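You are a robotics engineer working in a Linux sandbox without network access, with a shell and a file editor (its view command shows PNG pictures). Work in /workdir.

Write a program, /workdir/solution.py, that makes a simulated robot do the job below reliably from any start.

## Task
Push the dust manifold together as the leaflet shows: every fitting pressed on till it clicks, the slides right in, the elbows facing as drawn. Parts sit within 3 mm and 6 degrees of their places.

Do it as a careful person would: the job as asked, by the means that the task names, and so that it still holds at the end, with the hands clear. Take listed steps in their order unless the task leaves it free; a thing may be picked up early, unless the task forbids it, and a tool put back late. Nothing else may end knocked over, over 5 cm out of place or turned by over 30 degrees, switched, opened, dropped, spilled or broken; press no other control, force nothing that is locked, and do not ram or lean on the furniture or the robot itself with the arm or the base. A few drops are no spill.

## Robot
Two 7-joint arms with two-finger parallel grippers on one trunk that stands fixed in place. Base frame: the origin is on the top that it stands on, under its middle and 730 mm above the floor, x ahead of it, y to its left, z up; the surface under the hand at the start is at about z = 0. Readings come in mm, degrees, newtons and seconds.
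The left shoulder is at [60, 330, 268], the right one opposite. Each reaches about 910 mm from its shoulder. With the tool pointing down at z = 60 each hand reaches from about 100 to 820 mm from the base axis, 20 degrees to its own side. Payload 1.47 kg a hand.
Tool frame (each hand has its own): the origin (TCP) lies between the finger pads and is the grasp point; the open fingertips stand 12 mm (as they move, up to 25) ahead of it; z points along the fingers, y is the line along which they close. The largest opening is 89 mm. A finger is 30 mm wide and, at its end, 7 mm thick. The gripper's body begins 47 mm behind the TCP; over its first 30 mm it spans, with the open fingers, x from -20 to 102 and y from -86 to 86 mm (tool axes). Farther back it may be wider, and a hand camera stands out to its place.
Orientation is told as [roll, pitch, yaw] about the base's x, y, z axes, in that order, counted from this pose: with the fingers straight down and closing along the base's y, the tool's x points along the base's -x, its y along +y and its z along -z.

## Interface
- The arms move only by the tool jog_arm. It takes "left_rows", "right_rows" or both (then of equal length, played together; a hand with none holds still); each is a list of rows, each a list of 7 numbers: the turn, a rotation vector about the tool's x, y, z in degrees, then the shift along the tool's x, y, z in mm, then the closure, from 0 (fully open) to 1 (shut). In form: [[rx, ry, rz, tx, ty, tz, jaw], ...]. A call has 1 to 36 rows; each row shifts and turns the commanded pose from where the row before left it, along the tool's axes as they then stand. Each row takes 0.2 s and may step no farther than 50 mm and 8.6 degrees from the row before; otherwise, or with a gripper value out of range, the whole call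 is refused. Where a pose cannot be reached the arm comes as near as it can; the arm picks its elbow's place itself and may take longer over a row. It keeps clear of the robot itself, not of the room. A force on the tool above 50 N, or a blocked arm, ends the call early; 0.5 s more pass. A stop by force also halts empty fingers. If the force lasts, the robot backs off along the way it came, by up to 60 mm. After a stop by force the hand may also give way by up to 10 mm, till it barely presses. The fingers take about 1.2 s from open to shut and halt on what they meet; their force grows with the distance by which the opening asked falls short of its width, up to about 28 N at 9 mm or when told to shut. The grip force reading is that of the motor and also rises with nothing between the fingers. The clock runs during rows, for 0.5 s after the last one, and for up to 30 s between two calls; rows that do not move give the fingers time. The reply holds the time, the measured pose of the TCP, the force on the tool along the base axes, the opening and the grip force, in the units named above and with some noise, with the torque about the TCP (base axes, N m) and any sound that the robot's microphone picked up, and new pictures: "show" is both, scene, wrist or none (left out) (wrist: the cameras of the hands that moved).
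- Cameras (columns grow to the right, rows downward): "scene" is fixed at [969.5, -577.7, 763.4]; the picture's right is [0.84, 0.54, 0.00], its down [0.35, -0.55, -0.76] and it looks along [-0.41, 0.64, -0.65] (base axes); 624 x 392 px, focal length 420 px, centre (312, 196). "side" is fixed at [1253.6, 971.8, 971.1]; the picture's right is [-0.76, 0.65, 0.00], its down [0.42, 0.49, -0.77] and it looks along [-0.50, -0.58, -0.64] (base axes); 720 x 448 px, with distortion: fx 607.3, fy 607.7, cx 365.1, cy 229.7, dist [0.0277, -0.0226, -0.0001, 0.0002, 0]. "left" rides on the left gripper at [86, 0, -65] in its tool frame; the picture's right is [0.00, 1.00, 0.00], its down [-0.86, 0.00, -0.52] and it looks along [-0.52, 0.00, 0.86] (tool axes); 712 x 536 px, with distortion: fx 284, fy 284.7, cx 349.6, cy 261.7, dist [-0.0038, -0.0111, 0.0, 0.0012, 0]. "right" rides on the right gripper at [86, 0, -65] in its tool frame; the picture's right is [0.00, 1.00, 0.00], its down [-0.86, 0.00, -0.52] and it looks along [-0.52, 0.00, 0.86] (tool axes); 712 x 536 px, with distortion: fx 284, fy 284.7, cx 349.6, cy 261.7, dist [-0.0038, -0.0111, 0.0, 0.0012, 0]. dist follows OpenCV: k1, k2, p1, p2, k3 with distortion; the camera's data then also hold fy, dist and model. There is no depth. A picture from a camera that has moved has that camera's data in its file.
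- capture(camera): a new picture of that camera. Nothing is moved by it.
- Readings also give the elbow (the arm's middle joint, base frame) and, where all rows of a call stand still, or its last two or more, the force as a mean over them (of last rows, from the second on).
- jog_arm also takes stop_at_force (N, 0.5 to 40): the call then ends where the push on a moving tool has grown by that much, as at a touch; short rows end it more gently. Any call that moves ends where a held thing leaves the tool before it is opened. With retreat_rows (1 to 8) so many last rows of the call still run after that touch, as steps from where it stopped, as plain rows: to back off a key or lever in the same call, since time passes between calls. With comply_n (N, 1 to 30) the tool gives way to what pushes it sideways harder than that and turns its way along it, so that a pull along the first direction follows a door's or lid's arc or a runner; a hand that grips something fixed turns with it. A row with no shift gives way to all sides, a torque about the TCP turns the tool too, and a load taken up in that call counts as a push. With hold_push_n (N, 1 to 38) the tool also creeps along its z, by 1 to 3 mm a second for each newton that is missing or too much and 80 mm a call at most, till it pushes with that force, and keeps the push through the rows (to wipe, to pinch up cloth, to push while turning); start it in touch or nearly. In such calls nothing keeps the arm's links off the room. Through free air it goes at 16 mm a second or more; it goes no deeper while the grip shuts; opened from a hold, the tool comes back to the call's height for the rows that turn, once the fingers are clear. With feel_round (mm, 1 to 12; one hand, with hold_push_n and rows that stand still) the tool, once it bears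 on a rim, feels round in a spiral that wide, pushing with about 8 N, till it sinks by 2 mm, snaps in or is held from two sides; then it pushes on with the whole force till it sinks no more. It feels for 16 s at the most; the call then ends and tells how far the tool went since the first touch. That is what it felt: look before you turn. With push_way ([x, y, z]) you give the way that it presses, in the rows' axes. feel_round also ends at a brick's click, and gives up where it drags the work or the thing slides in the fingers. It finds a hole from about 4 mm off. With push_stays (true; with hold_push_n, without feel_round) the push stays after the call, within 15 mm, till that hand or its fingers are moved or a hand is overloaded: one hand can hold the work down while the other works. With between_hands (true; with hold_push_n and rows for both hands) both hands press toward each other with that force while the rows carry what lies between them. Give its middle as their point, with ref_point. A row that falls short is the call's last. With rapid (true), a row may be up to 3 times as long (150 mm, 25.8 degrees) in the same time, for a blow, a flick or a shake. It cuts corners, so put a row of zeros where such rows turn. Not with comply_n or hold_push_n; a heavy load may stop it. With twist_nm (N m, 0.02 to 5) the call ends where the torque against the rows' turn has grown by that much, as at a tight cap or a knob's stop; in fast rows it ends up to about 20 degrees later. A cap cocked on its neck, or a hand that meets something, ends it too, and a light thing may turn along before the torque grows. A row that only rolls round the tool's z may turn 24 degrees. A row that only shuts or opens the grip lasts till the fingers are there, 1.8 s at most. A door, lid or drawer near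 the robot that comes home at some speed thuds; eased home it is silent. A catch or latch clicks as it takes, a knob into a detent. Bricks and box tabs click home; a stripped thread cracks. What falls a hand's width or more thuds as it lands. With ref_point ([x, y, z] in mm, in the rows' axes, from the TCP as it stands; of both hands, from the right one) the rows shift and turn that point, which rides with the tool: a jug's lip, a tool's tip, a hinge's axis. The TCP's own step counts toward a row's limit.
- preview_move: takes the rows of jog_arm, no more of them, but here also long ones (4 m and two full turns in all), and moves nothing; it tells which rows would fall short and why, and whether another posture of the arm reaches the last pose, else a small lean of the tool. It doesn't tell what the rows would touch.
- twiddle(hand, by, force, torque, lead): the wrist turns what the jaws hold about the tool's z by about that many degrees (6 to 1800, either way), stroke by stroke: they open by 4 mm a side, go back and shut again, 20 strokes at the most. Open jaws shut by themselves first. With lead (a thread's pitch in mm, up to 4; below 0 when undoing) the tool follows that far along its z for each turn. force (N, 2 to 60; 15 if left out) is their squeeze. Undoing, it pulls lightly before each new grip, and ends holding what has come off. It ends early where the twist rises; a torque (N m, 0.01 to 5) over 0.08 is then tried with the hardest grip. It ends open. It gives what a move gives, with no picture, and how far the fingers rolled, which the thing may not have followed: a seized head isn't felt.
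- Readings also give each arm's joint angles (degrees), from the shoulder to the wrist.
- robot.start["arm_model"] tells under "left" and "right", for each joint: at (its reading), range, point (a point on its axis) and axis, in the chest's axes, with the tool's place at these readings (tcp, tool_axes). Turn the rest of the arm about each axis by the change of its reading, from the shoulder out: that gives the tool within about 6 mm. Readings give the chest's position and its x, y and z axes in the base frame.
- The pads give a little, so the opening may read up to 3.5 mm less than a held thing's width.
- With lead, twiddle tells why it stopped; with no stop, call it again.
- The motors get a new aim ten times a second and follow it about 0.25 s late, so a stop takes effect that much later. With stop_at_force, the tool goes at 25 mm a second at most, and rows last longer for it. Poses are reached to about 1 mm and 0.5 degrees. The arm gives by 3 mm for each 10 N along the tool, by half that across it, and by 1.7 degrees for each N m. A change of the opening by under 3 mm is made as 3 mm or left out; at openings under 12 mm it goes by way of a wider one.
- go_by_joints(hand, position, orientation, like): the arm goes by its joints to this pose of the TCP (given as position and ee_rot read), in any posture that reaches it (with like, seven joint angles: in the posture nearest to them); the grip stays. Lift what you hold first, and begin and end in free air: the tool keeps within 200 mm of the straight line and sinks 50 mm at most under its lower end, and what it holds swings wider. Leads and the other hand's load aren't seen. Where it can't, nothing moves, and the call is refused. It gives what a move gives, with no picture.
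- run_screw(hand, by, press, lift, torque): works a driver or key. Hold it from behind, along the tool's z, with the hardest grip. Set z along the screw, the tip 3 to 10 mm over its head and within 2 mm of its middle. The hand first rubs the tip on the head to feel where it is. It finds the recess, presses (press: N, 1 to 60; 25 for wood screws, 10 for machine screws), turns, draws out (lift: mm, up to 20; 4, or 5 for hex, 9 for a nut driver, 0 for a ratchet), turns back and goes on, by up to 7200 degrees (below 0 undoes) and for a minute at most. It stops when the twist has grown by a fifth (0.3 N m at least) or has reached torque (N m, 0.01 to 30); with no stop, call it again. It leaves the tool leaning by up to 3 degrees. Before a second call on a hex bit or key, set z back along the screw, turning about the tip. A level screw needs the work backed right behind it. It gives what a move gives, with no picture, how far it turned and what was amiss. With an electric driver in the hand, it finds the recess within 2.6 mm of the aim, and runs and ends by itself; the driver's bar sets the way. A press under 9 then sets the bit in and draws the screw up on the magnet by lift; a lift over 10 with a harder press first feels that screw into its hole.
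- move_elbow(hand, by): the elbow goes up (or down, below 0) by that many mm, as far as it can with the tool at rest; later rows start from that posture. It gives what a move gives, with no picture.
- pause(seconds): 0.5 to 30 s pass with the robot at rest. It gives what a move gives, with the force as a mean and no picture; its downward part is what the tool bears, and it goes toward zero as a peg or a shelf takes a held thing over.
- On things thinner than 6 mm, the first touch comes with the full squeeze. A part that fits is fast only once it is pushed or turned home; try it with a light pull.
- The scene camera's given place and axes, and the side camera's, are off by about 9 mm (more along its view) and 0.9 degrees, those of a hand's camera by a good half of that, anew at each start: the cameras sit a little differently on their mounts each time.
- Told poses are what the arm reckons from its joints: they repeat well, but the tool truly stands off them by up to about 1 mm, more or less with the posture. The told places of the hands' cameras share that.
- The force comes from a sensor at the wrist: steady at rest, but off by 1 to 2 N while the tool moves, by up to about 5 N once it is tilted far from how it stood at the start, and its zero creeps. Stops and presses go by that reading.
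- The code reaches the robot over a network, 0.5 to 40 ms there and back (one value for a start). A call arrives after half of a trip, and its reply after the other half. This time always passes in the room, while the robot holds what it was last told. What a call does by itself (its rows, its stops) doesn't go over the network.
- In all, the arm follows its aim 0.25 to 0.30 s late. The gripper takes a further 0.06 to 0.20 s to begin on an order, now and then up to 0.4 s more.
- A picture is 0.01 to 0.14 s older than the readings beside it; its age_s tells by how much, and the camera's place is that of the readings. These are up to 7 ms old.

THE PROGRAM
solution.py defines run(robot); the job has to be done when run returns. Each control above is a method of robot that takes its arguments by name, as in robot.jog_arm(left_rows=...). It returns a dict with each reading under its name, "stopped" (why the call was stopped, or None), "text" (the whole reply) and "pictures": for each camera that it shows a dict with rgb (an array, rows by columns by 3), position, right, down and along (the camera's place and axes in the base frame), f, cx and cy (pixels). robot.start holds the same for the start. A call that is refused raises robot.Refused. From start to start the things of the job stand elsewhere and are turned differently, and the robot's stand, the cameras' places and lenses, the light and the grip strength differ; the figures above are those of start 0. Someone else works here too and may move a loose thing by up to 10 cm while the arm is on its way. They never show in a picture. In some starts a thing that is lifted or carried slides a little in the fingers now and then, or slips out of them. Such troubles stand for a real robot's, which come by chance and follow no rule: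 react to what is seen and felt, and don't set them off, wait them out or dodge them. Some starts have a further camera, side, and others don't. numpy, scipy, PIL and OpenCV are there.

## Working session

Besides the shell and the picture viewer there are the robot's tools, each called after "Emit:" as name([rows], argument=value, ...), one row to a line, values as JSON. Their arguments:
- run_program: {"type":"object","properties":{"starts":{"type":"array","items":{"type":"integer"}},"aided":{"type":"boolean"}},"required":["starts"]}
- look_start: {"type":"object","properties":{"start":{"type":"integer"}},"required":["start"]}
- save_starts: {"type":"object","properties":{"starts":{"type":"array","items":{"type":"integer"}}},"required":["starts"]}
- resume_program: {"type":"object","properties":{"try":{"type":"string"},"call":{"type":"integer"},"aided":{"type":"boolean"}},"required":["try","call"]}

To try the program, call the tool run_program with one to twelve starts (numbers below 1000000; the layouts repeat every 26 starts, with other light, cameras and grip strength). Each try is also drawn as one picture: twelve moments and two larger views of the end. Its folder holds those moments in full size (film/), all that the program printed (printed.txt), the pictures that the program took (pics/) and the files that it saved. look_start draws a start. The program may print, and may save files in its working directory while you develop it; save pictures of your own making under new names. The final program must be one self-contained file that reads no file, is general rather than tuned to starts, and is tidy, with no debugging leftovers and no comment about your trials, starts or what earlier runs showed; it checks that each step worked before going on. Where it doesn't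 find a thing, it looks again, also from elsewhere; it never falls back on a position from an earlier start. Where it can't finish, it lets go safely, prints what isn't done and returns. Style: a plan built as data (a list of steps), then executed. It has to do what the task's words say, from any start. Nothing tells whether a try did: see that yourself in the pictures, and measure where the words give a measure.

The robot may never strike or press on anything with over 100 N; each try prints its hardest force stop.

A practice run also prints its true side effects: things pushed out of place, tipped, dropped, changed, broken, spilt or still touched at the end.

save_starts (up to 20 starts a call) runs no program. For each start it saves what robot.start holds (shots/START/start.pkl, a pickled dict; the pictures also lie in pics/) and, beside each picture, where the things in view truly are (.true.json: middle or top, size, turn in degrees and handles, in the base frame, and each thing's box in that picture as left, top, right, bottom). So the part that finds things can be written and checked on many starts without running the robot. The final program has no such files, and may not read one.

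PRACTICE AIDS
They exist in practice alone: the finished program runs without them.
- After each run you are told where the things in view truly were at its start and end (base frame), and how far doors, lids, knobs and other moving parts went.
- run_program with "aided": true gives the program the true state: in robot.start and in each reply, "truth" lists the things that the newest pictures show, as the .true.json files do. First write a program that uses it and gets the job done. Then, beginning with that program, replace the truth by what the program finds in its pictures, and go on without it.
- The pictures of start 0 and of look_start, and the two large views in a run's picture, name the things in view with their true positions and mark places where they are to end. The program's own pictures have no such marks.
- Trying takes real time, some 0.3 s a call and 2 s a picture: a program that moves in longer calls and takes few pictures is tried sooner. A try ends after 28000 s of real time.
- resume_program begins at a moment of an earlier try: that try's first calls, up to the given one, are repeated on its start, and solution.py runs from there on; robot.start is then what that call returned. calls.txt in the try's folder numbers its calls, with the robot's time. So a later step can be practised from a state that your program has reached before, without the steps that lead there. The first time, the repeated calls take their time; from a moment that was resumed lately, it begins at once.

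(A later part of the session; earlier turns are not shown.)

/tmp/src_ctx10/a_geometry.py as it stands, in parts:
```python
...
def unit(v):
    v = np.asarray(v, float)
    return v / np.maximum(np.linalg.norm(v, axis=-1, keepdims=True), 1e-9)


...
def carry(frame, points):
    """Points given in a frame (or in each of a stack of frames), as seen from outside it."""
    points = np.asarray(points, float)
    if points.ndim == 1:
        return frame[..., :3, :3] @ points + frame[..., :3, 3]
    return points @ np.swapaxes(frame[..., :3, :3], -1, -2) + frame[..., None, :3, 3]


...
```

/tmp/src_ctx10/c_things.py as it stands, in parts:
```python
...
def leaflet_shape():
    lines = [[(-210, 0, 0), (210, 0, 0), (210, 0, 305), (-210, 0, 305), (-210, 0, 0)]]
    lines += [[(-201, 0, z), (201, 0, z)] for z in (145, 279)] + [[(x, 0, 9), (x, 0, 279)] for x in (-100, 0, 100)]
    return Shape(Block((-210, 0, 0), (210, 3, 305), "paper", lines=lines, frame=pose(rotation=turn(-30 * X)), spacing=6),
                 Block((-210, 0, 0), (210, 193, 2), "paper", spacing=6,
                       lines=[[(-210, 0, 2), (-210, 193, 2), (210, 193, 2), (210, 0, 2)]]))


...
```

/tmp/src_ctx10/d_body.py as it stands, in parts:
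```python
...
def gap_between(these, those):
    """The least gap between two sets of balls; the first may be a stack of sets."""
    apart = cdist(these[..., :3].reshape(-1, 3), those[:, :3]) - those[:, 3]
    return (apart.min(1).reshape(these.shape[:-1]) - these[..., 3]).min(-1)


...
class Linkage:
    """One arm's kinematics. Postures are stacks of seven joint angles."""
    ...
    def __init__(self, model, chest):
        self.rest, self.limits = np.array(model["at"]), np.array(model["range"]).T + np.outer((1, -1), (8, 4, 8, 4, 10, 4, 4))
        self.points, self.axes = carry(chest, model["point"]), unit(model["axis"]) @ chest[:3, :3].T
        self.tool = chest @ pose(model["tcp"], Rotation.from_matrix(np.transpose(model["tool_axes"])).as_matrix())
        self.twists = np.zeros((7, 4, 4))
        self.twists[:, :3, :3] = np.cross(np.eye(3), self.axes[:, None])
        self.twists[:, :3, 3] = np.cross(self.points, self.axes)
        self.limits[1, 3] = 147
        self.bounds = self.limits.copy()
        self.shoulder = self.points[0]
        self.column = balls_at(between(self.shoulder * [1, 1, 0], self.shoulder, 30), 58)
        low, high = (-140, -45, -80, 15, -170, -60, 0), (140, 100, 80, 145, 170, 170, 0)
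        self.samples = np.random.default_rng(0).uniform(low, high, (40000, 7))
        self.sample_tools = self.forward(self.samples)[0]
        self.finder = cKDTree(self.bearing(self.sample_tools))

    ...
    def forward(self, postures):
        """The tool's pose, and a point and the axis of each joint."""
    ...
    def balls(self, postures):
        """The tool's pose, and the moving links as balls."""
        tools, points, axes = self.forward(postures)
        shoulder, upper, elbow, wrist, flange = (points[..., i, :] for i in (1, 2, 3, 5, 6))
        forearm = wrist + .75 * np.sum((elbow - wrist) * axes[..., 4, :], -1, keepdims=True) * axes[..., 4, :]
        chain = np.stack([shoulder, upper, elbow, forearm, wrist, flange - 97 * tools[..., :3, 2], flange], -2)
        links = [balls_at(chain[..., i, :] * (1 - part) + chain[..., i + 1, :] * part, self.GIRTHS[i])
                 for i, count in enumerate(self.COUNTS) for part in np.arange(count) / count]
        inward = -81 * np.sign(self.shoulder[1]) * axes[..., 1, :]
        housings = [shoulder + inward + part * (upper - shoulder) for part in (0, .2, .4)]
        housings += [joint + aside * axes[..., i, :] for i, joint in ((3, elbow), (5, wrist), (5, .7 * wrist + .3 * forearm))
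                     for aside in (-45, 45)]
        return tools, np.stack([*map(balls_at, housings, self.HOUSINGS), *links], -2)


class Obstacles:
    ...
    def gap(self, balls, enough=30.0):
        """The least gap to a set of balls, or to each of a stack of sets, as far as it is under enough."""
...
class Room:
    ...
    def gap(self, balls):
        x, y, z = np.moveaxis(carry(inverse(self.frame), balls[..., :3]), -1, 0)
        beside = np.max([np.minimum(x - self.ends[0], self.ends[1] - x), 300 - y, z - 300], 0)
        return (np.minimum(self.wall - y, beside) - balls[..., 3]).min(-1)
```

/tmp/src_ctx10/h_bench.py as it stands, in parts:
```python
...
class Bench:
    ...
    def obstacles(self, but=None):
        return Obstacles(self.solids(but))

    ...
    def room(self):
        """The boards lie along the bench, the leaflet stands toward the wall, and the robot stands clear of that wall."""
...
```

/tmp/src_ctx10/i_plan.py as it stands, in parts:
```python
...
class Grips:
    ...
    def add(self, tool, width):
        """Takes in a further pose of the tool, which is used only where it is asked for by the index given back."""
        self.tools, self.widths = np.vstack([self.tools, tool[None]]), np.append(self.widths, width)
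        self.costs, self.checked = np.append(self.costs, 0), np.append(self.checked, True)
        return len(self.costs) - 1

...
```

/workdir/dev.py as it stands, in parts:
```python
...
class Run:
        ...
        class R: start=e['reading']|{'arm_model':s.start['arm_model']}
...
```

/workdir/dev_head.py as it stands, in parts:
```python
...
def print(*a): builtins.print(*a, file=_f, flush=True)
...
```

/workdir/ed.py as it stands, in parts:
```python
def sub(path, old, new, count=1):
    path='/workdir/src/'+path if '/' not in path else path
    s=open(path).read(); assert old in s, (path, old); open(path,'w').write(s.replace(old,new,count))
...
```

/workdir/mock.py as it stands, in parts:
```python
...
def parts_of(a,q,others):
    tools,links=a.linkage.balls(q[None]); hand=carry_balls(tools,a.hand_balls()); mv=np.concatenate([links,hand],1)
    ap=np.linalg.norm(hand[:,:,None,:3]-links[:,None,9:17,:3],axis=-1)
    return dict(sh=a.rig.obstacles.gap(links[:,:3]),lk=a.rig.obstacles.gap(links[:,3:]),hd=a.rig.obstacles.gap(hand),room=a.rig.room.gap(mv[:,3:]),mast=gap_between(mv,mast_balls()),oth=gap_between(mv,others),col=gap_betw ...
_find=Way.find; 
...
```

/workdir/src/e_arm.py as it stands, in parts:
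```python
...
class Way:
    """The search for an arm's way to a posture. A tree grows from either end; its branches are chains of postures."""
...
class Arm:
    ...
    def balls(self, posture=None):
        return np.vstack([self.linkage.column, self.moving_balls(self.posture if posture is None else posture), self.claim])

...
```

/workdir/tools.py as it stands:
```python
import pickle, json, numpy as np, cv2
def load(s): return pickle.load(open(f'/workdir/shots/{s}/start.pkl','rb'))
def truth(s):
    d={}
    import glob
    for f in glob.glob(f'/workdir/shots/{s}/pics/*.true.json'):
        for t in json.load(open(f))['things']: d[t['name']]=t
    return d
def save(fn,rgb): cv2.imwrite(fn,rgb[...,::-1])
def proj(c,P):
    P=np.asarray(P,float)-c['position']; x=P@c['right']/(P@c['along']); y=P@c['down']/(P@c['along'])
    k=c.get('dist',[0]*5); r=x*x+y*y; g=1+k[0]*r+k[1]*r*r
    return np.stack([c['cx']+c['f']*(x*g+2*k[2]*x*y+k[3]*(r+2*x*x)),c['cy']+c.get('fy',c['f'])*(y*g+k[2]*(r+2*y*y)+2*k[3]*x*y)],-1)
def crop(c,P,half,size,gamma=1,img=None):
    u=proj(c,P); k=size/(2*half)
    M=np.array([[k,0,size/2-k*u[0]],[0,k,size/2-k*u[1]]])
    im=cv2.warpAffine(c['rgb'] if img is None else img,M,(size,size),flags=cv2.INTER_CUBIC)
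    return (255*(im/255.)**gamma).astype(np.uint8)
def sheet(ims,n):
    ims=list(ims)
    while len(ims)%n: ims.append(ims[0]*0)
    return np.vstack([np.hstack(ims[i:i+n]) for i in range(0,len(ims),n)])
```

```bash
cd /workdir && export OMP_NUM_THREADS=1 OPENBLAS_NUM_THREADS=1 && cat > t61.py <<'P'
from dev import *
import sys
out=[]
LS=leaflet_shape()
for d in sorted(glob.glob('runs/019*')+glob.glob('runs/02[0-8]*')+glob.glob('runs/031*')):
    if not os.path.exists(d+'/states.pkl'): continue
    try: R=Run(d.split('/')[-1]); R.start
    except Exception as e: continue
    seen=set()
    for n,e in R.pics.items():
        L=e['poses'].get('leaflet')
        if L is None: continue
        P=carry(L,LS.cloud); P=P[P[:,2]>150]
        if not len(P): continue
        for side in('left','right'):
            q=np.array(e['reading'][side+'_joint angles']); key=(side,tuple(np.round(q[:2])))
            lean=(side+' upper arm leant') in e['reading']['text']
            if key in seen and not lean: continue
            seen.add(key)
            K=R.K[side]; T,pts,ax=K.forward(q); a=unit(pts[2]-pts[1]); b=-np.sign(K.shoulder[1])*ax[1]; c=np.cross(a,b); c*=-np.sign(c[2])
            loc=(P-pts[1])@np.array([a,b,c]).T
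            B=K.balls(q)[1]; g=(cdist(B[:3,:3],P)-B[:3,3:]); 
            if g.min()<14 or lean:
                i=g.min(0).argmin(); out.append((d[5:],n,side[0],lean,q[:2],g.min(1),loc[i]))
for o in sorted(out,key=lambda o:(o[0],o[2],o[5].min())): print(o[0],o[1],o[2],'LEAN' if o[3] else '    ',np.round(o[4]),np.round(o[5],1),np.round(o[6]))
P
python t61.py | awk '{k=$1" "$3; c[k]++; if (c[k]<=4 || /LEAN/) print}' | cut -c1-150
```

```text
019_start105 81 l      [15. 69.] [103.9  39.8   1.8] [145.  68.  60.]
019_start105 168 l      [-26.  49.] [47.7  7.2 16.4] [ 73. 106.  67.]
019_start105 167 l      [-26.  46.] [47.   9.9 22.1] [ 68. 107.  71.]
019_start105 137 l      [-64.  13.] [10.9 17.8 63. ] [  3. 137.  29.]
019_start107 163 l      [20. 54.] [42.5  1.6 16.3] [ 67. 117.  57.]
019_start107 122 l      [ 0. 48.] [20.6  7.7 45.2] [ 29. 140.  33.]
019_start107 15 l      [-19.  -0.] [11.2 24.1 71.1] [ -6. 144.  -4.]
019_start107 227 l      [ 4. 35.] [24.4 13.3 49.6] [ 26. 136.  47.]
019_start107 15 r      [-2.  2.] [-0.3 13.9 63.9] [ -2. 110.  43.]
019_start107 238 r      [16. 31.] [23.6  4.8 39.1] [35. 86. 67.]
019_start107 73 r      [2. 7.] [ 4.9 13.8 61.6] [  3. 101.  53.]
019_start107 38 r      [ 8. 23.] [13.   6.  47.5] [21. 95. 60.]
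019_start110 18 r      [3. 0.] [ 8.8 21.4 69.4] [ -6. 114.  51.]
019_start112 115 l      [ 6. -1.] [-0.2 15.7 66.3] [ -5.  92. -50.]
019_start112 78 l      [7. 1.] [ 1.2 15.1 64.9] [-3. 91. 52.]
019_start112 86 l      [9. 7.] [ 3.8 12.7 60.7] [ 3. 90. 55.]
019_start112 220 l      [17. 22.] [15.   7.8 48.8] [21. 81. 64.]
019_start112 134 l LEAN [53. 52.] [63.9 21.6 24.1] [78. 26. 65.]
019_start112 161 l LEAN [68. 40.] [82.  51.2 61.8] [66. -2. 82.]
019_start112 119 r      [ 3. 45.] [26.8 12.9 48. ] [ 30. 144.  38.]
019_start112 177 r      [19. 44.] [43.9 13.5 33.9] [ 54. 125.  66.]
019_start115 15 l      [-60. -15.] [10.6 27.  75.1] [-13. 132. -33.]
019_start115 9 l      [-26.  42.] [45.5 12.4 29.2] [ 60. 107.  74.]
019_start116 15 r      [  2. -11.] [ 7.6 26.5 76.7] [-16. 117. -45.]
020_start132 18 r      [-14.   2.] [-12.9   6.5  59.6] [-2. 89. 38.]
020_start132 15 r      [-2. 12.] [ 3.8  9.2 56.4] [ 8. 85. 55.]
020_start132 17 r      [2. 1.] [ 8.7 20.2 68.3] [-3. 82. 61.]
020_start132 16 r      [ 3. 11.] [ 9.7 13.6 59.2] [ 8. 81. 61.]
020_start135 11 l      [-21. -14.] [ 5.  26.6 78. ] [-16. 102. -51.]
020_start136 10 l      [-13.  11.] [ 4.8 15.7 63.5] [ -1. 131.  27.]
020_start136 15 r      [2. 2.] [ 8.3 19.8 67.4] [ -4. 117.  48.]
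020_start136 18 r      [ 2. -8.] [ 8.4 25.2 74.6] [-13. 117. -47.]
021_start137 10 l      [-36.  16.] [ 4.4  8.2 54. ] [  9. 113.  45.]
021_start137 11 l      [-34. -12.] [ 7.1 25.9 76.1] [-13. 117. -45.]
021_start140 11 l      [-27.  -6.] [11.9 27.2 75.9] [-10. 112. -55.]
021_start142 10 l      [-3. -2.] [ 6.5 20.9 69.5] [ -7. 125. -37.]
021_start142 9 l      [4. 6.] [13.4 21.1 66.6] [ -1. 120.  52.]
021_start142 15 r      [ -2. -11.] [ 3.6 23.  73.8] [-14. 118. -39.]
021_start142 18 r      [-0. -6.] [ 5.2 22.1 71.9] [-11. 117. -43.]
021_start142 16 r      [7. 4.] [13.7 22.  68. ] [ -2. 111.  59.]
021_start143 10 l      [-32.  37.] [36.  12.1 36.3] [ 47. 115.  69.]
022_start144 154 l      [-22.   0.] [ 4.5 19.6 68.2] [ -7. 136.  -9.]
022_start144 270 l      [-23.  37.] [ 4.8 23.  73.5] [-12. 136.  -5.]
022_start144 201 l      [-24.   4.] [ 4.9 20.4 69.1] [ -7. 136. -12.]
022_start144 240 l      [-26.  -9.] [ 5.7 18.2 66. ] [ -4. 136.  18.]
022_start144 57 r      [-14.   1.] [-5.8 11.8 63.2] [ -6. 120.  24.]
022_start144 27 r      [-11.  -1.] [-3.  13.9 64.8] [ -7. 118. -31.]
022_start144 23 r      [-10.  -0.] [-2.8 13.9 64.8] [ -7. 118. -32.]
022_start144 64 r      [-8.  8.] [-1.1 11.5 61.1] [ -2. 117.  36.]
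022_start146 167 l      [-39.   5.] [-2.6 11.  61.2] [ -1. 113.  38.]
022_start146 168 l      [-37.   1.] [-0.4 14.5 64.9] [ -3. 111.  42.]
022_start146 196 l      [-36.  11.] [ 0.1  9.1 57.6] [  4. 111.  42.]
022_start146 165 l      [-36.   1.] [ 0.8 15.4 65.5] [ -4. 111.  44.]
022_start148 149 l      [-53.  31.] [20.  11.  44.7] [ 27. 128.  52.]
022_start148 121 l      [-45.  34.] [27.1 11.2 40.2] [ 37. 122.  62.]
022_start148 113 l      [-23.  46.] [51.  12.7 22.8] [ 70. 110.  72.]
022_start149 131 l      [-34.  44.] [39.   7.5 24.7] [ 58. 115.  65.]
022_start149 162 l      [-36.  40.] [36.8 10.  31.1] [ 51. 118.  66.]
022_start149 112 l      [-40.  38.] [32.1 10.2 35.2] [ 45. 119.  65.]
022_start149 9 l      [-30.  40.] [38.9 10.5 31.5] [ 54. 109.  71.]
023_start150 111 l      [-62.  40.] [11.5  1.8 32.4] [ 34. 123.  47.]
023_start150 109 l      [-58.  35.] [14.1  5.7 38.9] [ 29. 125.  48.]
023_start150 167 l      [-46.  34.] [24.3  9.4 39.8] [ 35. 122.  59.]
023_start150 113 l      [-60.   8.] [13.1 21.1 66.9] [  0. 138.  32.]
023_start151 109 l      [-19.  54.] [55.3  6.   7.2] [84. 98. 65.]
023_start151 128 l      [-63.   7.] [ 6.9 17.  64.7] [ -0. 132.  30.]
023_start151 130 l      [-62.  16.] [ 7.  12.4 57.4] [  5. 131.  30.]
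023_start151 190 l      [-61.  12.] [ 8.4 15.1 60.8] [  4. 130.  34.]
023_start151 147 l LEAN [-17.  50.] [58.4 12.4 16.1] [82. 93. 74.]
023_start152 10 l      [-2. -0.] [-1.1 14.8 65.3] [ -7. 109. -42.]
023_start152 121 l      [0. 7.] [ 0.1 11.5 60.8] [ -1. 105.  46.]
023_start152 142 l      [1. 2.] [ 0.8 14.4 64.1] [ -2. 107.  46.]
023_start152 157 l      [1. 6.] [ 1.2 12.2 61.1] [  1. 107.  46.]
023_start152 108 r      [ 3. 46.] [29.   6.6 37. ] [ 42. 132.  49.]
023_start152 100 r      [10. 44.] [37.6  8.5 32.4] [ 51. 126.  59.]
023_start152 82 r      [-13.  58.] [15.8 11.5 53.2] [ 18. 144.  18.]
023_start152 57 r      [-16.  74.] [14.6 12.3 54.9] [ 15. 146.  10.]
023_start155 106 l      [-19.   5.] [-3.2 10.2 60.6] [ 0. 92. 47.]
023_start155 163 l      [-18.   4.] [-2.5 10.8 61.1] [-0. 92. 48.]
023_start155 50 l      [-16. -10.] [ 0.7 21.7 73.5] [-13.  95. -49.]
023_start155 104 l      [-16.   6.] [ 1.  11.7 60.7] [ 2. 95. 51.]
026_start147 103 l      [-2. 39.] [26.2  5.6 38.2] [ 38. 125.  53.]
026_start147 75 l      [-30.  44.] [ 6.1 18.7 67.3] [ -4. 139.   6.]
026_start147 77 l      [-30.  43.] [ 6.1 18.5 67.1] [ -3. 139.   6.]
026_start147 130 l      [-32.  14.] [ 6.1 20.9 69.4] [ -7. 139.  -1.]
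026_start147 32 r      [-10. -11.] [ 0.9 19.6 70.1] [-11. 128. -22.]
026_start147 169 r      [ -9. -10.] [ 1.4 19.8 70.1] [-11. 127. -24.]
026_start147 31 r      [-8.  0.] [ 2.  17.2 66.6] [ -6. 127.  28.]
026_start147 122 r      [-8. 26.] [ 2.1  8.3 55.5] [  6. 127.  28.]
026_start153 165 l      [11. 49.] [42.2  3.7 16.2] [ 67. 109.  63.]
026_start153 146 l      [14. 50.] [45.7  4.5 14.2] [ 72. 104.  65.]
026_start153 175 l      [15. 50.] [47.   5.6 14.9] [ 71. 108.  65.]
026_start153 157 l      [ 1. 39.] [30.7  6.7 31.3] [ 47. 113.  64.]
026_start154 77 r      [-2.  6.] [-1.6 11.6 61.5] [ -0. 116.  36.]
026_start154 156 r      [-2.  5.] [-1.3 12.1 62. ] [ -1. 116.  37.]
026_start154 28 r      [-1. 10.] [-0.9  9.6 58.5] [  3. 116.  37.]
026_start154 162 r      [-1. -9.] [-0.8 18.6 69.9] [-10. 116. -36.]
028_start156 96 l      [-28.  29.] [13.1  2.5 42.5] [ 27. 105.  55.]
028_start156 92 l      [-35.  20.] [ 5.6  6.2 51.6] [ 12. 116.  44.]
028_start156 137 l      [-35.   6.] [ 5.7 15.1 62.8] [  2. 116.  46.]
028_start156 90 l      [-34.   8.] [ 6.6 15.  62.2] [  3. 116.  47.]
028_start157 28 l      [-39.  43.] [32.8  5.4 26.1] [ 52. 117.  62.]
028_start157 130 l      [-28.  48.] [45.8  7.6 18.8] [ 68. 109.  67.]
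028_start157 127 l      [-26.  46.] [47.1 10.2 22.5] [ 67. 108.  71.]
028_start157 129 l      [-28.  45.] [45.1 10.3 24.7] [ 64. 110.  70.]
028_start157 131 l LEAN [ 7. 25.] [93.3 67.2 79.7] [ 58.  71. 133.]
028_start158 158 r      [-9.  1.] [-7.9  9.8 61.9] [-3. 86. 44.]
028_start158 125 r      [-8. 18.] [-6.7 -0.6 49.1] [10. 86. 44.]
028_start158 31 r      [-6.  3.] [-3.7 10.8 61.6] [-1. 84. 48.]
028_start158 70 r      [-5.  7.] [-2.2  8.9 58.5] [ 3. 83. 50.]
028_start159 108 l      [21. 48.] [42.7  6.8 24.3] [ 62. 119.  62.]
028_start159 81 l      [ 0. 49.] [19.8  7.3 45.2] [ 28. 139.  32.]
028_start159 79 l      [ 0. 48.] [19.8  7.4 45.3] [ 28. 139.  32.]
028_start159 164 l      [-16.  42.] [12.7 22.9 69.8] [ -3. 145.   6.]
028_start159 180 r      [-4. 16.] [-1.8  4.6 53.2] [  8. 107.  42.]
028_start159 69 r      [-2. 16.] [ 0.6  5.5 53.2] [  9. 105.  46.]
028_start159 58 r      [-2. 11.] [ 0.7  8.7 57.1] [  5. 105.  47.]
028_start159 40 r      [-1. 13.] [ 1.2  7.9 55.9] [  7. 105.  47.]
031_start160 110 l      [-41.  44.] [39.8  8.9 25.4] [ 60. 115.  67.]
031_start161 154 l      [-24.  12.] [ 2.6  9.  56.4] [  7. 100.  51.]
031_start161 142 l      [-23.  -3.] [ 3.7 19.7 69.7] [ -7. 100. -52.]
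031_start161 143 l      [-23. -10.] [ 3.7 23.7 74.8] [-13. 100. -51.]
031_start161 153 l      [-22.  10.] [ 4.6 11.6 58.8] [ 5. 99. 53.]
031_start162 109 l      [-15.  33.] [ 2.5 14.8 64. ] [ -2. 135.   9.]
031_start162 144 l      [-15.  25.] [ 2.5 15.6 64.6] [ -3. 135.   9.]
031_start162 30 l      [-12. -11.] [ 3.2 19.9 69.3] [ -9. 134. -11.]
031_start162 107 l      [-12.  26.] [ 3.3 14.  62.1] [  0. 134.  15.]
031_start162 160 l LEAN [-11.  71.] [ 3.6  4.  50.3] [ 13. 134.  11.]
031_start162 161 l LEAN [-11.  71.] [ 3.6  4.  50.3] [ 13. 134.  11.]
031_start162 132 l LEAN [-11.  56.] [ 3.8  6.5 53.2] [ 10. 134.  15.]
031_start162 34 r      [-2. 12.] [ 0.7  9.4 57.8] [  2. 113.  42.]
031_start162 79 r      [-0. 10.] [ 2.1 11.3 59.4] [  1. 112.  44.]
031_start162 41 r      [-0.  8.] [ 2.4 12.9 61.4] [ -1. 112.  45.]
031_start162 42 r      [0. 6.] [ 3.1 14.4 63. ] [ -2. 111.  46.]
031_start162 92 r LEAN [40. 54.] [56.7  7.7 10.1] [84. 60. 66.]
031_start162 93 r LEAN [40. 54.] [56.7  7.7 10.1] [84. 60. 66.]
031_start163 139 l      [-37.  15.] [ 4.5  8.7 54.6] [  8. 116.  44.]
031_start163 10 l      [-36.  16.] [ 5.4  8.9 54.5] [  9. 116.  45.]
031_start163 167 l      [-36.  10.] [ 5.5 13.  60.1] [  4. 115.  46.]
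031_start163 95 l      [-36.  -8.] [ 6.  23.2 73.2] [-10. 115. -46.]
```

```bash
cd /workdir && grep -n "links\[\|moving\[\|\[1\]\[:, :\|HOUSINGS\|\.balls(" src/*.py | cut -c1-190; sed -n '60,100p' mock.py
```

```text
src/d_body.py:83:    COUNTS, GIRTHS, HOUSINGS = [5, 1, 2, 7, 2, 3], [55, 66, 60, 52, 50, 50], [52, 66, 66, 68, 68, 52, 52, 52, 52]
src/d_body.py:160:        return tools, np.stack([*map(balls_at, housings, self.HOUSINGS), *links], -2)
src/e_arm.py:27:        self.gaps = partial(arm.clearance, hand=arm.hand_balls(), others=arm.other.balls())
src/e_arm.py:170:        tools, links = self.linkage.balls(postures)
src/e_arm.py:178:        links = self.linkage.balls(self.posture)[1]
src/e_arm.py:186:        tools, links = self.linkage.balls(postures)
src/e_arm.py:190:        apart = np.linalg.norm(hand[:, :, None, :3] - links[:, None, 9:17, :3], axis=-1)
src/e_arm.py:191:        return np.min([4 * self.rig.obstacles.gap(links[:, 1:3]), self.rig.obstacles.gap((links if touching else moving)[:, 3:]),
src/e_arm.py:192:                       self.rig.room.gap(moving[:, 3:]), gap_between(moving, fixed),
src/e_arm.py:193:                       gap_between(np.concatenate([links[:, -5:], hand], 1), self.linkage.column),
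src/e_arm.py:194:                       (apart - hand[:, :, None, 3] - links[:, None, 9:17, 3]).min((1, 2))], 0)
src/e_arm.py:212:            (posture,), (cost,) = self.postures_for(target[None], self.hand_balls(), self.other.balls(), tries=16)
src/e_arm.py:249:            gaps = self.rig.obstacles.gap(self.linkage.balls(postures)[1][:, :1])
src/e_arm.py:271:        needed = np.vstack([self.other.balls(posture) for posture in (self.other.posture, *postures)])
src/e_arm.py:353:        postures, costs = self.postures_for(tools, self.hand_balls(), self.other.balls(), least=MARGIN, tries=4)
src/h_bench.py:94:        taken = carry_balls(inverse(frame), np.vstack([arm.linkage.balls(arm.linkage.rest)[1] for arm in self.rig.arms]))
src/i_plan.py:218:            gaps = [gap_between(a.arm.linkage.balls(posture)[1], b.arm.balls(b.full_posture))
def _way(s,goal): return _find(Way(s,goal))
def way(w):
    s,goal=w.arm,w.ends[1]
    try: return _find(w)
    except Halt:
        if '-w' in sys.argv:
            print('NOWAY',s.side,s.posture.round(),goal.round(),s.linkage.forward(goal)[0][:3,3].round(),'other',s.other.posture.round())
            print('   ',*[' '.join('%s%.0f'%(n,x[0]) for n,x in parts_of(s,s.posture+(goal-s.posture)*k,s.other.balls()).items() if x[0]<22)+' |' for k in np.linspace(0,1,9)])
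        raise
Way.find=way
def say(*a,quiet=False):
    if V or not quiet: OUT.append(' '.join(map(str,a)))
def job_of(d):
    if d.startswith('w'): P,B,S=pickle.load(open(f'world/{d[1:]}.pkl','rb')); e,model=dict(poses=P,boards=B,reading=S),S['arm_model']
    else: R=Run(d); e=list(R.steps.values())[0]; model=R.start['arm_model']
    j=Job(Fake(e['reading'],model)); b=j.bench; P=e['poses']
    b.chamber.pose=P['chamber']; b.leaflet.pose=P['leaflet']; b.pegs=[Thing('pegs',pegs_shape(),P['pegs'])]; b.boards=[Thing('board',board_shape(),x) for x in e['boards']]
    for p in b.parts.values(): p.pose=P[p.name]
    b.mark_limits(); b.rig.obstacles=b.obstacles(); j.surveyed=True; return j
if __name__=='__main__':
  for d in [a for a in sys.argv[1:] if a[0]!='-']:
    d,*only=d.split(':'); j=job_of(d); t=time.time(); print('==',d,*[a.linkage.bounds[:,0].round() for a in j.rig.arms],flush=True)
    for step in make_plan()[1:]:
        p=j.bench.parts.get(step.part); OUT.clear()
        if p and p.pose is None: tr='missing'
        elif p and only and step.part.replace(' ','_') not in only: p.pose=j.bench.seat_of(p); j.bench.fix(p); continue
        else: tr=j.trouble_with(step)
        if tr and p: p.pose=j.bench.seat_of(p); j.bench.fix(p); j.bench.last_seen=[]
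        if OUT or tr: print(' ',step.part,'|',' ; '.join(OUT)[:400],('FAILED '+tr) if tr else '',flush=True)
    print('  calls',j.rig.robot.calls,'cpu %.0f'%(time.time()-t),flush=True)
```

```bash
cd /workdir && export OMP_NUM_THREADS=1 OPENBLAS_NUM_THREADS=1 && python - <<'P'
from ed import sub
sub('src/d_body.py','''    COUNTS, GIRTHS, HOUSINGS = [5, 1, 2, 7, 2, 3], [55, 66, 60, 52, 50, 50], [52, 66, 66, 68, 68, 52, 52, 52, 52]
''','''    COUNTS, GIRTHS = [5, 1, 2, 7, 2, 3], [55, 66, 60, 52, 50, 50]
    HOUSINGS = [52, 36, 66, 66, 68] + [68, 68, 52, 52, 52, 52]
    # Which of the balls make up the shoulder's hub, the bulk next to it, all beyond these, the upper arm and the wrist.
    HUB, BULK, BEYOND, UPPER, WRIST = slice(1), slice(1, 5), slice(5, None), slice(11, 19), slice(-5, None)
''')
sub('src/d_body.py','''        inward = -81 * np.sign(self.shoulder[1]) * axes[..., 1, :]
        housings = [shoulder + inward + part * (upper - shoulder) for part in (0, .2, .4)]
''','''        onward, inward = unit(upper - shoulder), -np.sign(self.shoulder[1]) * axes[..., 1, :]
        housings = [shoulder + on * onward + aside * inward for on, aside in ((0, 81), (22, 102), (59, 81), (117, 81), (88, 40))]
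''')
sub('src/e_arm.py','''        apart = np.linalg.norm(hand[:, :, None, :3] - links[:, None, 9:17, :3], axis=-1)
        return np.min([4 * self.rig.obstacles.gap(links[:, 1:3]), self.rig.obstacles.gap((links if touching else moving)[:, 3:]),
                       self.rig.room.gap(moving[:, 3:]), gap_between(moving, fixed),
                       gap_between(np.concatenate([links[:, -5:], hand], 1), self.linkage.column),
                       (apart - hand[:, :, None, 3] - links[:, None, 9:17, 3]).min((1, 2))], 0)
''','''        upper = links[:, None, Linkage.UPPER]
        apart = np.linalg.norm(hand[:, :, None, :3] - upper[..., :3], axis=-1) - hand[:, :, None, 3] - upper[..., 3]
        return np.min([4 * self.rig.obstacles.gap(links[:, Linkage.BULK]),
                       self.rig.obstacles.gap((links if touching else moving)[:, Linkage.BEYOND]),
                       self.rig.room.gap(moving[:, Linkage.BEYOND]), gap_between(moving, fixed), apart.min((1, 2)),
                       gap_between(np.concatenate([links[:, Linkage.WRIST], hand], 1), self.linkage.column)], 0)
''')
sub('src/e_arm.py','''self.linkage.balls(postures)[1][:, :1])''','''self.linkage.balls(postures)[1][:, Linkage.HUB])''')
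P
sed -i 's/links\[:,None,9:17/links[:,None,11:19/g; s/links\[:,:3\]),lk=a.rig.obstacles.gap(links\[:,3:\])/links[:,:5]),lk=a.rig.obstacles.gap(links[:,5:])/; s/mv\[:,3:\]/mv[:,5:]/' mock.py
(python mock.py 031_start162 026_start153 026_start154 026_start139 026_start147 > m1.txt 2>&1 &  python mock.py 023_start150 023_start151 023_start152 023_start155 028_start156 028_start158 > m2.txt 2>&1; wait); cat m1.txt m2.txt
```

```text
== 031_start162 [ -9. 167.] [  2. 167.]
  small riser | 4.4 r32/18 r32/58 l25/46 l25/30 
  large riser | NOHELPER 
  small elbow | 3.9 l32/1 l32/55 r28/56 r28/15 
  medium elbow | 4.0 l39/12 l39/73 r35/62 r35/0 
  calls 413 cpu 59
== 026_start153 [-31. 167.] [-167.  167.]
  medium elbow | 3.7 l39/5 l39/52 r35/54 r35/0 
  large elbow | 3.7 l47/5 l47/53 r47/53 r47/0 
  calls 453 cpu 60
== 026_start154 [-167.  167.] [  4. 167.]
  adaptor | 4.6 r52/2 r52/61 l36/44 l36/15 
  blue slide | 5.1 REST r16/15 r16/15 
  yellow slide | 14.0 r14/30 r14/30 
  small elbow | 5.2 r32/14 r32/46 l28/66 l28/33 
  medium elbow | 4.5 r39/3 r39/64 l35/43 l35/0 
  large elbow | 4.1 r47/5 r47/47 l47/59 l47/0 
  calls 523 cpu 82
== 026_start139 [-167.  167.] [-167.  167.]
  adaptor | HALT the left arm finds no clear way ['pick_up', 'take'] ; 7.9 l36/16 l36/43 r36/63 r36/0 
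  small elbow | 7.0 l32/29 l32/17 r28/62 r28/15 
  medium elbow | 3.6 l39/10 l39/46 r35/62 r35/0 
  large elbow | 4.2 l47/5 l47/56 r58/79 r58/0 
  calls 517 cpu 65
== 026_start147 [-167.  167.] [ -5. 167.]
  small elbow | 4.0 l32/0 l32/52 r28/53 r28/0 
  medium elbow | 3.7 l39/3 l39/77 r35/45 r35/21 
  large elbow | 4.5 l47/14 l47/76 r43/59 r43/0 
  calls 421 cpu 58
== 023_start150 [-82. 167.] [-167.  167.]
  large riser | 3.0 l40/5 l40/52 r40/53 r40/15 
  small elbow | 7.6 l28/1 l28/50 r32/52 r32/45 
  calls 407 cpu 32
== 023_start151 [-66. 167.] [-167.  167.]
  blue gate | 4.2 r41/29 r41/72 l41/87 l41/0 
  small riser | 12.4 l54/31 l54/61 r25/67 r25/45 
  medium riser | NOHELPER 
  small elbow | 8.3 l28/14 l28/65 r32/60 r32/45 
  medium elbow | 5.9 l39/18 l39/72 r50/71 r50/30 
  large elbow | 3.8 l47/4 l47/54 r43/57 r43/15 
  calls 458 cpu 41
== 023_start152 [  4. 167.] [-167.  167.]
  adaptor | 4.1 r52/25 r52/68 l36/47 l36/30 
  medium riser | 4.1 l39/15 l39/41 r32/65 r32/0 
  small elbow | 5.2 l32/1 l32/58 r28/49 r28/0 
  medium elbow | 3.9 l39/5 l39/62 r35/45 r35/15 
  calls 438 cpu 53
== 023_start155 [-13. 167.] [-167.  167.]
  red slide | 8.5 l44/1 l44/85 r14/95 r14/0 
  small elbow | 5.7 l32/12 l32/59 r28/48 r28/33 
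  medium elbow | 3.7 l39/14 l39/62 r35/59 r35/0 
  large elbow | 4.1 l47/10 l47/69 r43/72 r43/0 
  calls 444 cpu 51
== 028_start156 [-35. 167.] [-167.  167.]
  small elbow | 5.1 l32/16 l32/67 r28/16 r28/21 
  medium elbow | 3.6 l39/4 l39/53 r35/52 r35/0 
  calls 421 cpu 36
== 028_start158 [-167.  167.] [  0. 167.]
  yellow slide | 7.7 r14/30 r14/30 
  small elbow | 4.5 l32/16 l32/43 r28/48 r28/15 
  medium elbow | 3.5 l39/3 l39/58 r35/63 r35/15 
  large elbow | 5.9 r47/13 r47/60 l47/61 l47/15 
  calls 428 cpu 40
```

```bash
cd /workdir && export OMP_NUM_THREADS=1 OPENBLAS_NUM_THREADS=1 && cat > t62.py <<'P'
from dev import *
Q=[]
for d in sorted(glob.glob('runs/02[0-8]*')+glob.glob('runs/031*')):
    if not os.path.exists(d+'/states.pkl'): continue
    try: R=Run(d.split('/')[-1]); R.start
    except Exception as e: continue
    for n,e in R.pics.items():
        for side in('left','right'): Q.append(tuple(np.round(e['reading'][side+'_joint angles'])))
Q=np.array(sorted(set(Q)))
print(R.start['arm_model']['left']['range'], R.K['left'].limits)
print(np.percentile(Q,[0,.2,1,5,50,95,99,99.8,100],axis=0))
print(Q[Q[:,5]>145])
P
python t62.py; grep -h "REFUSED" runs/02[3-8]*/log.txt runs/031*/log.txt | grep -o "\[.*\]" | awk '{gsub(/[\[\]]/," "); if ($6+0>135) print}' | sort | uniq -c;  grep -B4 -A6 "163\.  87" runs/031_start162/log.txt | cut -c1-200
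```

```text
[[-175.0, 175.0], [-116.0, 118.0], [-175.0, 175.0], [-3.0, 181.0], [-175.0, 175.0], [-95.0, 178.0], [-175.0, 175.0]] [[-167. -112. -167.    1. -165.  -91. -171.]
 [ 167.  114.  167.  147.  165.  174.  171.]]
[[-134.    -61.   -149.     40.   -162.    -87.   -170.  ]
 [ -69.38  -50.42  -74.42   40.58 -150.42  -71.   -163.  ]
 [ -52.    -34.    -50.     41.   -133.    -63.   -155.  ]
 [ -32.    -11.    -24.55   42.    -57.    -39.   -144.  ]
 [  20.     12.      1.    106.      1.     68.      5.  ]
 [  66.     49.     21.    134.     70.    101.    146.  ]
 [  84.11   60.     42.    142.    142.11  115.    157.  ]
 [ 124.     67.     68.42  146.    157.    129.    164.  ]
 [ 165.     78.     83.    147.    166.    155.    170.  ]]
[[ 58. -21.   4.  90.  33. 155.  87.]]
      3   64. -12.  -7.  99. -40. 164. 166. 
      3   65. -23.   6.  97.  38. 163.  87. 
      3  106.  -8. -20.  91. -35. 164.  96. 
     . #421 629s go_ r [446.3, 157.3, 161.8] F [-0.2, 0.1, -0.3] w 14.0  dq 1 
     . #422 632s jog r [446.8, 158.0, 117.1] F [0.3, 0.2, -0.5] w 14.0 stop=5  
     > call_helper 
       . #423 636s go_ l [223.8, 133.1, 587.4] F [0.7, -0.2, -0.4] w 67.2  dq 1 
       REFUSED go_by_joints go_by_joints was refused: it found no way there; nothing moved [ 65. -23.   6.  97.  38. 163.  87.]
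       . #424 637s go_ l [75.8, 149.3, 550.6] F [0.0, -0.5, -0.7] w 67.2  dq 0 
       REFUSED go_by_joints go_by_joints was refused: it found no way there; nothing moved [ 65. -23.   6.  97.  38. 163.  87.]
       . #425 638s go_ l [21.6, 187.1, 548.4] F [0.0, -0.3, -1.5] w 67.2  dq 2 
       REFUSED go_by_joints go_by_joints was refused: it found no way there; nothing moved [ 65. -23.   6.  97.  38. 163.  87.]
       < call_helper  None 
     > slide_in 
       > check_grasp 
         . #426 PIC 84 right
         > manifold_in 
           < manifold_in 0.40 0.29 seat [-0.1 -0.   0.6] tilt 0.0 
```

```bash
cd /workdir && python - <<'P'
from ed import sub
sub('src/d_body.py','self.limits[1, 3] = 147','self.limits[1, [3, 5]] = 147, 150')
sub('src/d_body.py','(140, 100, 80, 145, 170, 170, 0)','(140, 100, 80, 145, 170, 150, 0)')
P
./build.sh
```

```text
2574 solution.py
```

Emit:
run_program(starts=[164,166,167,168], aided=true)

```text
start 164: the program ran to its end; ended at 1419 s after 990 calls; force stops 0; side effects: none; picture: runs/032_start164/film.png
truly, at the start (base frame, mm): dust manifold chamber middle [442.0, -23.0, 39.0], turned 85.0 degrees; red gate slide middle [609.0, -215.0, 19.0], turned 61.0 degrees; yellow gate slide middle [573.0, -385.0, 20.0], turned -97.0 degrees; blue gate slide middle [542.0, -325.0, 20.0], turned 90.0 degrees; red blast gate middle [476.0, -440.0, 31.0], turned -106.0 degrees; large riser pipe middle [540.0, 319.0, 31.0], turned 82.0 degrees; large pipe elbow middle [444.0, 264.0, 29.0], turned 41.0 degrees; yellow blast gate middle [465.0, -245.0, 31.0], turned -9.0 degrees; medium riser pipe middle [326.0, 252.0, 27.0], turned -120.0 degrees; medium pipe elbow middle [481.0, 204.0, 26.0], turned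 47.0 degrees; blue blast gate middle [367.0, -310.0, 31.0], turned -81.0 degrees; small riser pipe middle [333.0, 423.0, 22.0], turned 149.0 degrees; small pipe elbow middle [599.0, 268.0, 22.0], turned -101.0 degrees; green blanking cap middle [372.0, -237.0, 19.0], turned 166.0 degrees; vacuum hose adaptor middle [346.0, -412.0, 31.0], turned 95.0 degrees; blast gate board middle [450.0, -325.0, 5.0], turned 90.0 degrees
truly, at the end (base frame, mm): dust manifold chamber middle [442.0, -23.0, 39.0], turned 85.0 degrees; red gate slide middle [488.0, -127.0, 93.0], turned 85.0 degrees; yellow gate slide middle [497.0, -22.0, 93.0], turned 85.0 degrees; blue gate slide middle [507.0, 77.0, 93.0], turned 86.0 degrees; red blast gate middle [475.0, -126.0, 85.0], turned 85.0 degrees; large riser pipe middle [475.0, -126.0, 134.0], turned -98.0 degrees; large pipe elbow middle [474.0, -132.0, 195.0], turned 86.0 degrees; yellow blast gate middle [484.0, -21.0, 85.0], turned 85.0 degrees; medium riser pipe middle [484.0, -21.0, 127.0], turned -48.0 degrees; medium pipe elbow middle [490.0, -22.0, 176.0], turned 86.0 degrees; blue blast gate middle [493.0, 78.0, 85.0], turned 86.0 degrees; small riser pipe middle [493.0, 78.0, 119.0], turned 179.0 degrees; small pipe elbow middle [494.0, 84.0, 157.0], turned 85.0 degrees; green blanking cap middle [386.0, -68.0, 73.0], turned -57.0 degrees; vacuum hose adaptor middle [396.0, 42.0, 96.0], turned 55.0 degrees

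start 166: the program ran to its end; ended at 1382 s after 948 calls; force stops 0; side effects: none; picture: runs/032_start166/film.png
truly, at the start (base frame, mm): dust manifold chamber middle [460.0, 130.0, 39.0], turned 90.0 degrees; red gate slide middle [642.0, -101.0, 20.0], turned -173.0 degrees; yellow gate slide middle [640.0, -301.0, 20.0], turned -43.0 degrees; blue gate slide middle [664.0, -195.0, 17.0], turned -146.0 degrees; red blast gate middle [535.0, -102.0, 31.0], turned 81.0 degrees; large riser pipe middle [374.0, 410.0, 31.0], turned -171.0 degrees; large pipe elbow middle [468.0, 512.0, 29.0], turned 24.0 degrees; yellow blast gate middle [397.0, -306.0, 31.0], turned 163.0 degrees; medium riser pipe middle [458.0, 342.0, 27.0], turned -96.0 degrees; medium pipe elbow middle [562.0, 367.0, 26.0], turned 110.0 degrees; blue blast gate middle [546.0, -266.0, 31.0], turned 5.0 degrees; small riser pipe middle [657.0, 387.0, 19.0], turned -96.0 degrees; small pipe elbow middle [642.0, 470.0, 23.0], turned 94.0 degrees; green blanking cap middle [406.0, -79.0, 19.0], turned 116.0 degrees; vacuum hose adaptor middle [378.0, -159.0, 31.0], turned 91.0 degrees; pipe fitting board middle [496.0, 444.0, 11.0], turned 83.0 degrees
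truly, at the end (base frame, mm): dust manifold chamber middle [460.0, 130.0, 39.0], turned 90.0 degrees; red gate slide middle [515.0, 30.0, 93.0], turned 90.0 degrees; yellow gate slide middle [515.0, 135.0, 93.0], turned 90.0 degrees; blue gate slide middle [503.0, -122.0, 20.0], turned -35.0 degrees; red blast gate middle [502.0, 30.0, 85.0], turned 90.0 degrees; large riser pipe middle [502.0, 30.0, 134.0], turned -134.0 degrees; large pipe elbow middle [502.0, 24.0, 195.0], turned 90.0 degrees; yellow blast gate middle [502.0, 135.0, 85.0], turned 90.0 degrees; medium riser pipe middle [502.0, 135.0, 127.0], turned -45.0 degrees; medium pipe elbow middle [508.0, 135.0, 176.0], turned 89.0 degrees; blue blast gate middle [502.0, 235.0, 85.0], turned 90.0 degrees; small riser pipe middle [502.0, 235.0, 119.0], turned -84.0 degrees; small pipe elbow middle [502.0, 241.0, 157.0], turned 94.0 degrees; green blanking cap middle [408.0, 80.0, 73.0], turned -143.0 degrees; vacuum hose adaptor middle [408.0, 190.0, 96.0], turned -46.0 degrees

start 167: the program ran to its end; ended at 1406 s after 962 calls; force stops 0; side effects: none; picture: runs/032_start167/film.png
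truly, at the start (base frame, mm): dust manifold chamber middle [541.0, 286.0, 39.0], turned 173.0 degrees; red gate slide middle [661.0, 69.0, 20.0], turned 87.0 degrees; yellow gate slide middle [664.0, -119.0, 20.0], turned 10.0 degrees; blue gate slide middle [668.0, -19.0, 20.0], turned -154.0 degrees; red blast gate middle [553.0, -10.0, 31.0], turned 87.0 degrees; large riser pipe middle [618.0, 687.0, 31.0], turned -89.0 degrees; large pipe elbow middle [525.0, 617.0, 30.0], turned 62.0 degrees; yellow blast gate middle [496.0, 84.0, 31.0], turned 72.0 degrees; medium riser pipe middle [471.0, 491.0, 27.0], turned -173.0 degrees; medium pipe elbow middle [531.0, 436.0, 17.0], turned -132.0 degrees; blue blast gate middle [599.0, -97.0, 31.0], turned 45.0 degrees; small riser pipe middle [420.0, 468.0, 23.0], turned 98.0 degrees; small pipe elbow middle [668.0, 615.0, 23.0], turned -116.0 degrees; green blanking cap middle [423.0, 66.0, 19.0], turned 25.0 degrees; vacuum hose adaptor middle [465.0, -12.0, 31.0], turned 79.0 degrees; manifold leaflet middle [252.0, 298.0, 133.0], turned 92.0 degrees
truly, at the end (base frame, mm): dust manifold chamber middle [541.0, 286.0, 39.0], turned 173.0 degrees; red gate slide middle [647.0, 328.0, 93.0], turned 173.0 degrees; yellow gate slide middle [543.0, 341.0, 93.0], turned 173.0 degrees; blue gate slide middle [443.0, 354.0, 93.0], turned 174.0 degrees; red blast gate middle [645.0, 315.0, 85.0], turned 173.0 degrees; large riser pipe middle [645.0, 315.0, 134.0], turned -96.0 degrees; large pipe elbow middle [651.0, 314.0, 195.0], turned 173.0 degrees; yellow blast gate middle [541.0, 328.0, 85.0], turned 173.0 degrees; medium riser pipe middle [541.0, 328.0, 127.0], turned 81.0 degrees; medium pipe elbow middle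 [542.0, 334.0, 176.0], turned 173.0 degrees; blue blast gate middle [442.0, 340.0, 85.0], turned 173.0 degrees; small riser pipe middle [442.0, 340.0, 119.0], turned 114.0 degrees; small pipe elbow middle [436.0, 341.0, 157.0], turned 174.0 degrees; green blanking cap middle [584.0, 228.0, 73.0], turned 86.0 degrees; vacuum hose adaptor middle [475.0, 241.0, 96.0], turned -48.0 degrees

start 168: the program ran to its end; ended at 1410 s after 982 calls; force stops 0; side effects: none; picture: runs/032_start168/film.png
truly, at the start (base frame, mm): dust manifold chamber middle [447.0, -10.0, 39.0], turned -2.0 degrees; red gate slide middle [509.0, -279.0, 20.0], turned -4.0 degrees; yellow gate slide middle [335.0, -402.0, 20.0], turned 40.0 degrees; blue gate slide middle [502.0, -372.0, 20.0], turned 175.0 degrees; red blast gate middle [437.0, -363.0, 31.0], turned 90.0 degrees; large riser pipe middle [546.0, 190.0, 30.0], turned 87.0 degrees; large pipe elbow middle [458.0, 421.0, 21.0], turned 168.0 degrees; yellow blast gate middle [609.0, -302.0, 27.0], turned -171.0 degrees; medium riser pipe middle [467.0, 180.0, 26.0], turned 100.0 degrees; medium pipe elbow middle [473.0, 252.0, 26.0], turned 121.0 degrees; blue blast gate middle [400.0, -297.0, 31.0], turned 172.0 degrees; small riser pipe middle [493.0, 334.0, 24.0], turned 172.0 degrees; small pipe elbow middle [507.0, 423.0, 16.0], turned -39.0 degrees; green blanking cap middle [337.0, -304.0, 19.0], turned 90.0 degrees; vacuum hose adaptor middle [309.0, -232.0, 26.0], turned 90.0 degrees; pipe fitting board middle [453.0, 267.0, 11.0], turned 99.0 degrees
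truly, at the end (base frame, mm): dust manifold chamber middle [447.0, -10.0, 39.0], turned -2.0 degrees; red gate slide middle [345.0, -62.0, 93.0], turned -1.0 degrees; yellow gate slide middle [450.0, -65.0, 93.0], turned -2.0 degrees; blue gate slide middle [550.0, -68.0, 93.0], turned -1.0 degrees; red blast gate middle [346.0, -49.0, 85.0], turned -1.0 degrees; large riser pipe middle [346.0, -49.0, 134.0], turned 45.0 degrees; large pipe elbow middle [340.0, -49.0, 195.0], turned -1.0 degrees; yellow blast gate middle [450.0, -52.0, 85.0], turned -2.0 degrees; medium riser pipe middle [450.0, -52.0, 127.0], turned -106.0 degrees; medium pipe elbow middle [450.0, -58.0, 176.0], turned -3.0 degrees; blue blast gate middle [550.0, -54.0, 85.0], turned -1.0 degrees; small riser pipe middle [550.0, -54.0, 119.0], turned -174.0 degrees; small pipe elbow middle [556.0, -54.0, 157.0], turned -1.0 degrees; green blanking cap middle [398.0, 44.0, 73.0], turned 16.0 degrees; vacuum hose adaptor middle [508.0, 41.0, 96.0], turned -122.0 degrees
```

```bash
cd /workdir && ./ov.sh 032 900; grep -c REFUSED runs/032*/log.txt
```

```text
== 032_start164
  survey: red slide err [-122.5 -220.6    6.9] tilt 165.7/11 yaw 73.8/61.0
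  635 red slide | 8.5 r44/29 r44/76 l14/79 l14/15 ; 653 HALT sighting the red slide is not where it was ; 662 unconfirmed ; 672 unconfirmed ; tour ; 1.8 r14/12 r14/0
  796 small riser | 5.0 r32/22 r32/55 l25/65 l25/0
  982 large riser | 3.5 l47/3 l47/63 r40/30 r40/15
  1076 small elbow | 4.7 l32/10 l32/38 r28/38 r28/15 ; 1171 insp 2.0/0.7 ; press_home
  1206 medium elbow | 4.3 l50/12 l50/66 r39/54 r39/0
  1391 The manifold is complete. | 
  1392 real 1619 cpu 153 calls 990 pics 181 | 
== 032_start166
  436 blue slide | 4.2 REST r14/13 r14/0 ; 1.9 l14/0 l14/0 ; 495 HALT pick_up the blue slide could not be gripped ; 4.3 r14/30 r14/30 ; 524 HALT check_grasp the blue slide slipped out of the fingers ; NONE ; make_room ; 537 HALT fit the hands find no way to take the blue slide to its seat
  538 yellow slide | 2.3 r14/15 r14/15 ; 561 HALT check_grasp the yellow slide slipped out of the fingers ; 3.3 r14/7 r14/15
  744 blue slide | NONE ; make_room ; 756 HALT fit the hands find no way to take the blue slide to its seat
  757 small riser | 3.5 l25/22 l25/60 ; press_home
  1007 small elbow | 4.5 l32/16 l32/66 r28/24 r28/21 ; press_home
  1145 medium elbow | 4.0 l39/6 l39/61 r35/66 r35/15 ; 1241 insp 1.9/1.0 ; press_home
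  1272 large elbow | 3.5 l47/5 l47/49 r47/60 r47/0
  1381 Not done: fit blue slide: the hands find no way to take the blue slide to its seat | 
  1382 real 1604 cpu 165 calls 948 pics 169 | 
== 032_start167
  450 blue slide | 3.2 l14/15 l14/15 ; 546 insp 5.9/1.1 ; press_home
  756 small riser | 6.2 l25/21 l25/75 ; 829 insp 2.5/0.1 ; press_home
  999 small elbow | 4.8 l32/11 l32/19 r28/60 r28/33 ; press_home ; press_home ; 1170 insp 1.9/1.5 ; press_home
  1197 medium elbow | 6.0 l35/19 l35/40 r39/58 r39/30
  1380 The manifold is complete. | 
  1381 real 1581 cpu 126 calls 962 pics 169 | 
== 032_start168
  528 yellow slide | 4.9 r14/0 r14/0 ; 564 HALT seat the right arm fell short: stopped (right hand): the held thing left th ; 5.3 r14/15 r14/15
  749 small riser | 4.1 l25/21 l25/75 ; press_home
  1021 small elbow | 6.7 l28/10 l28/62 r32/57 r32/0
  1130 medium elbow | 4.6 l39/22 l39/51 r35/54 r35/21 ; 1241 insp 2.5/3.5 ; press_home
  1272 large elbow | 4.4 l47/12 l47/61 r43/62 r43/0 ; 1369 insp 2.1/0.2 ; press_home
  1399 The manifold is complete. | 
  1400 real 1635 cpu 165 calls 980 pics 169 | 
runs/032_start164/log.txt:0
runs/032_start166/log.txt:0
runs/032_start167/log.txt:0
runs/032_start168/log.txt:2
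```

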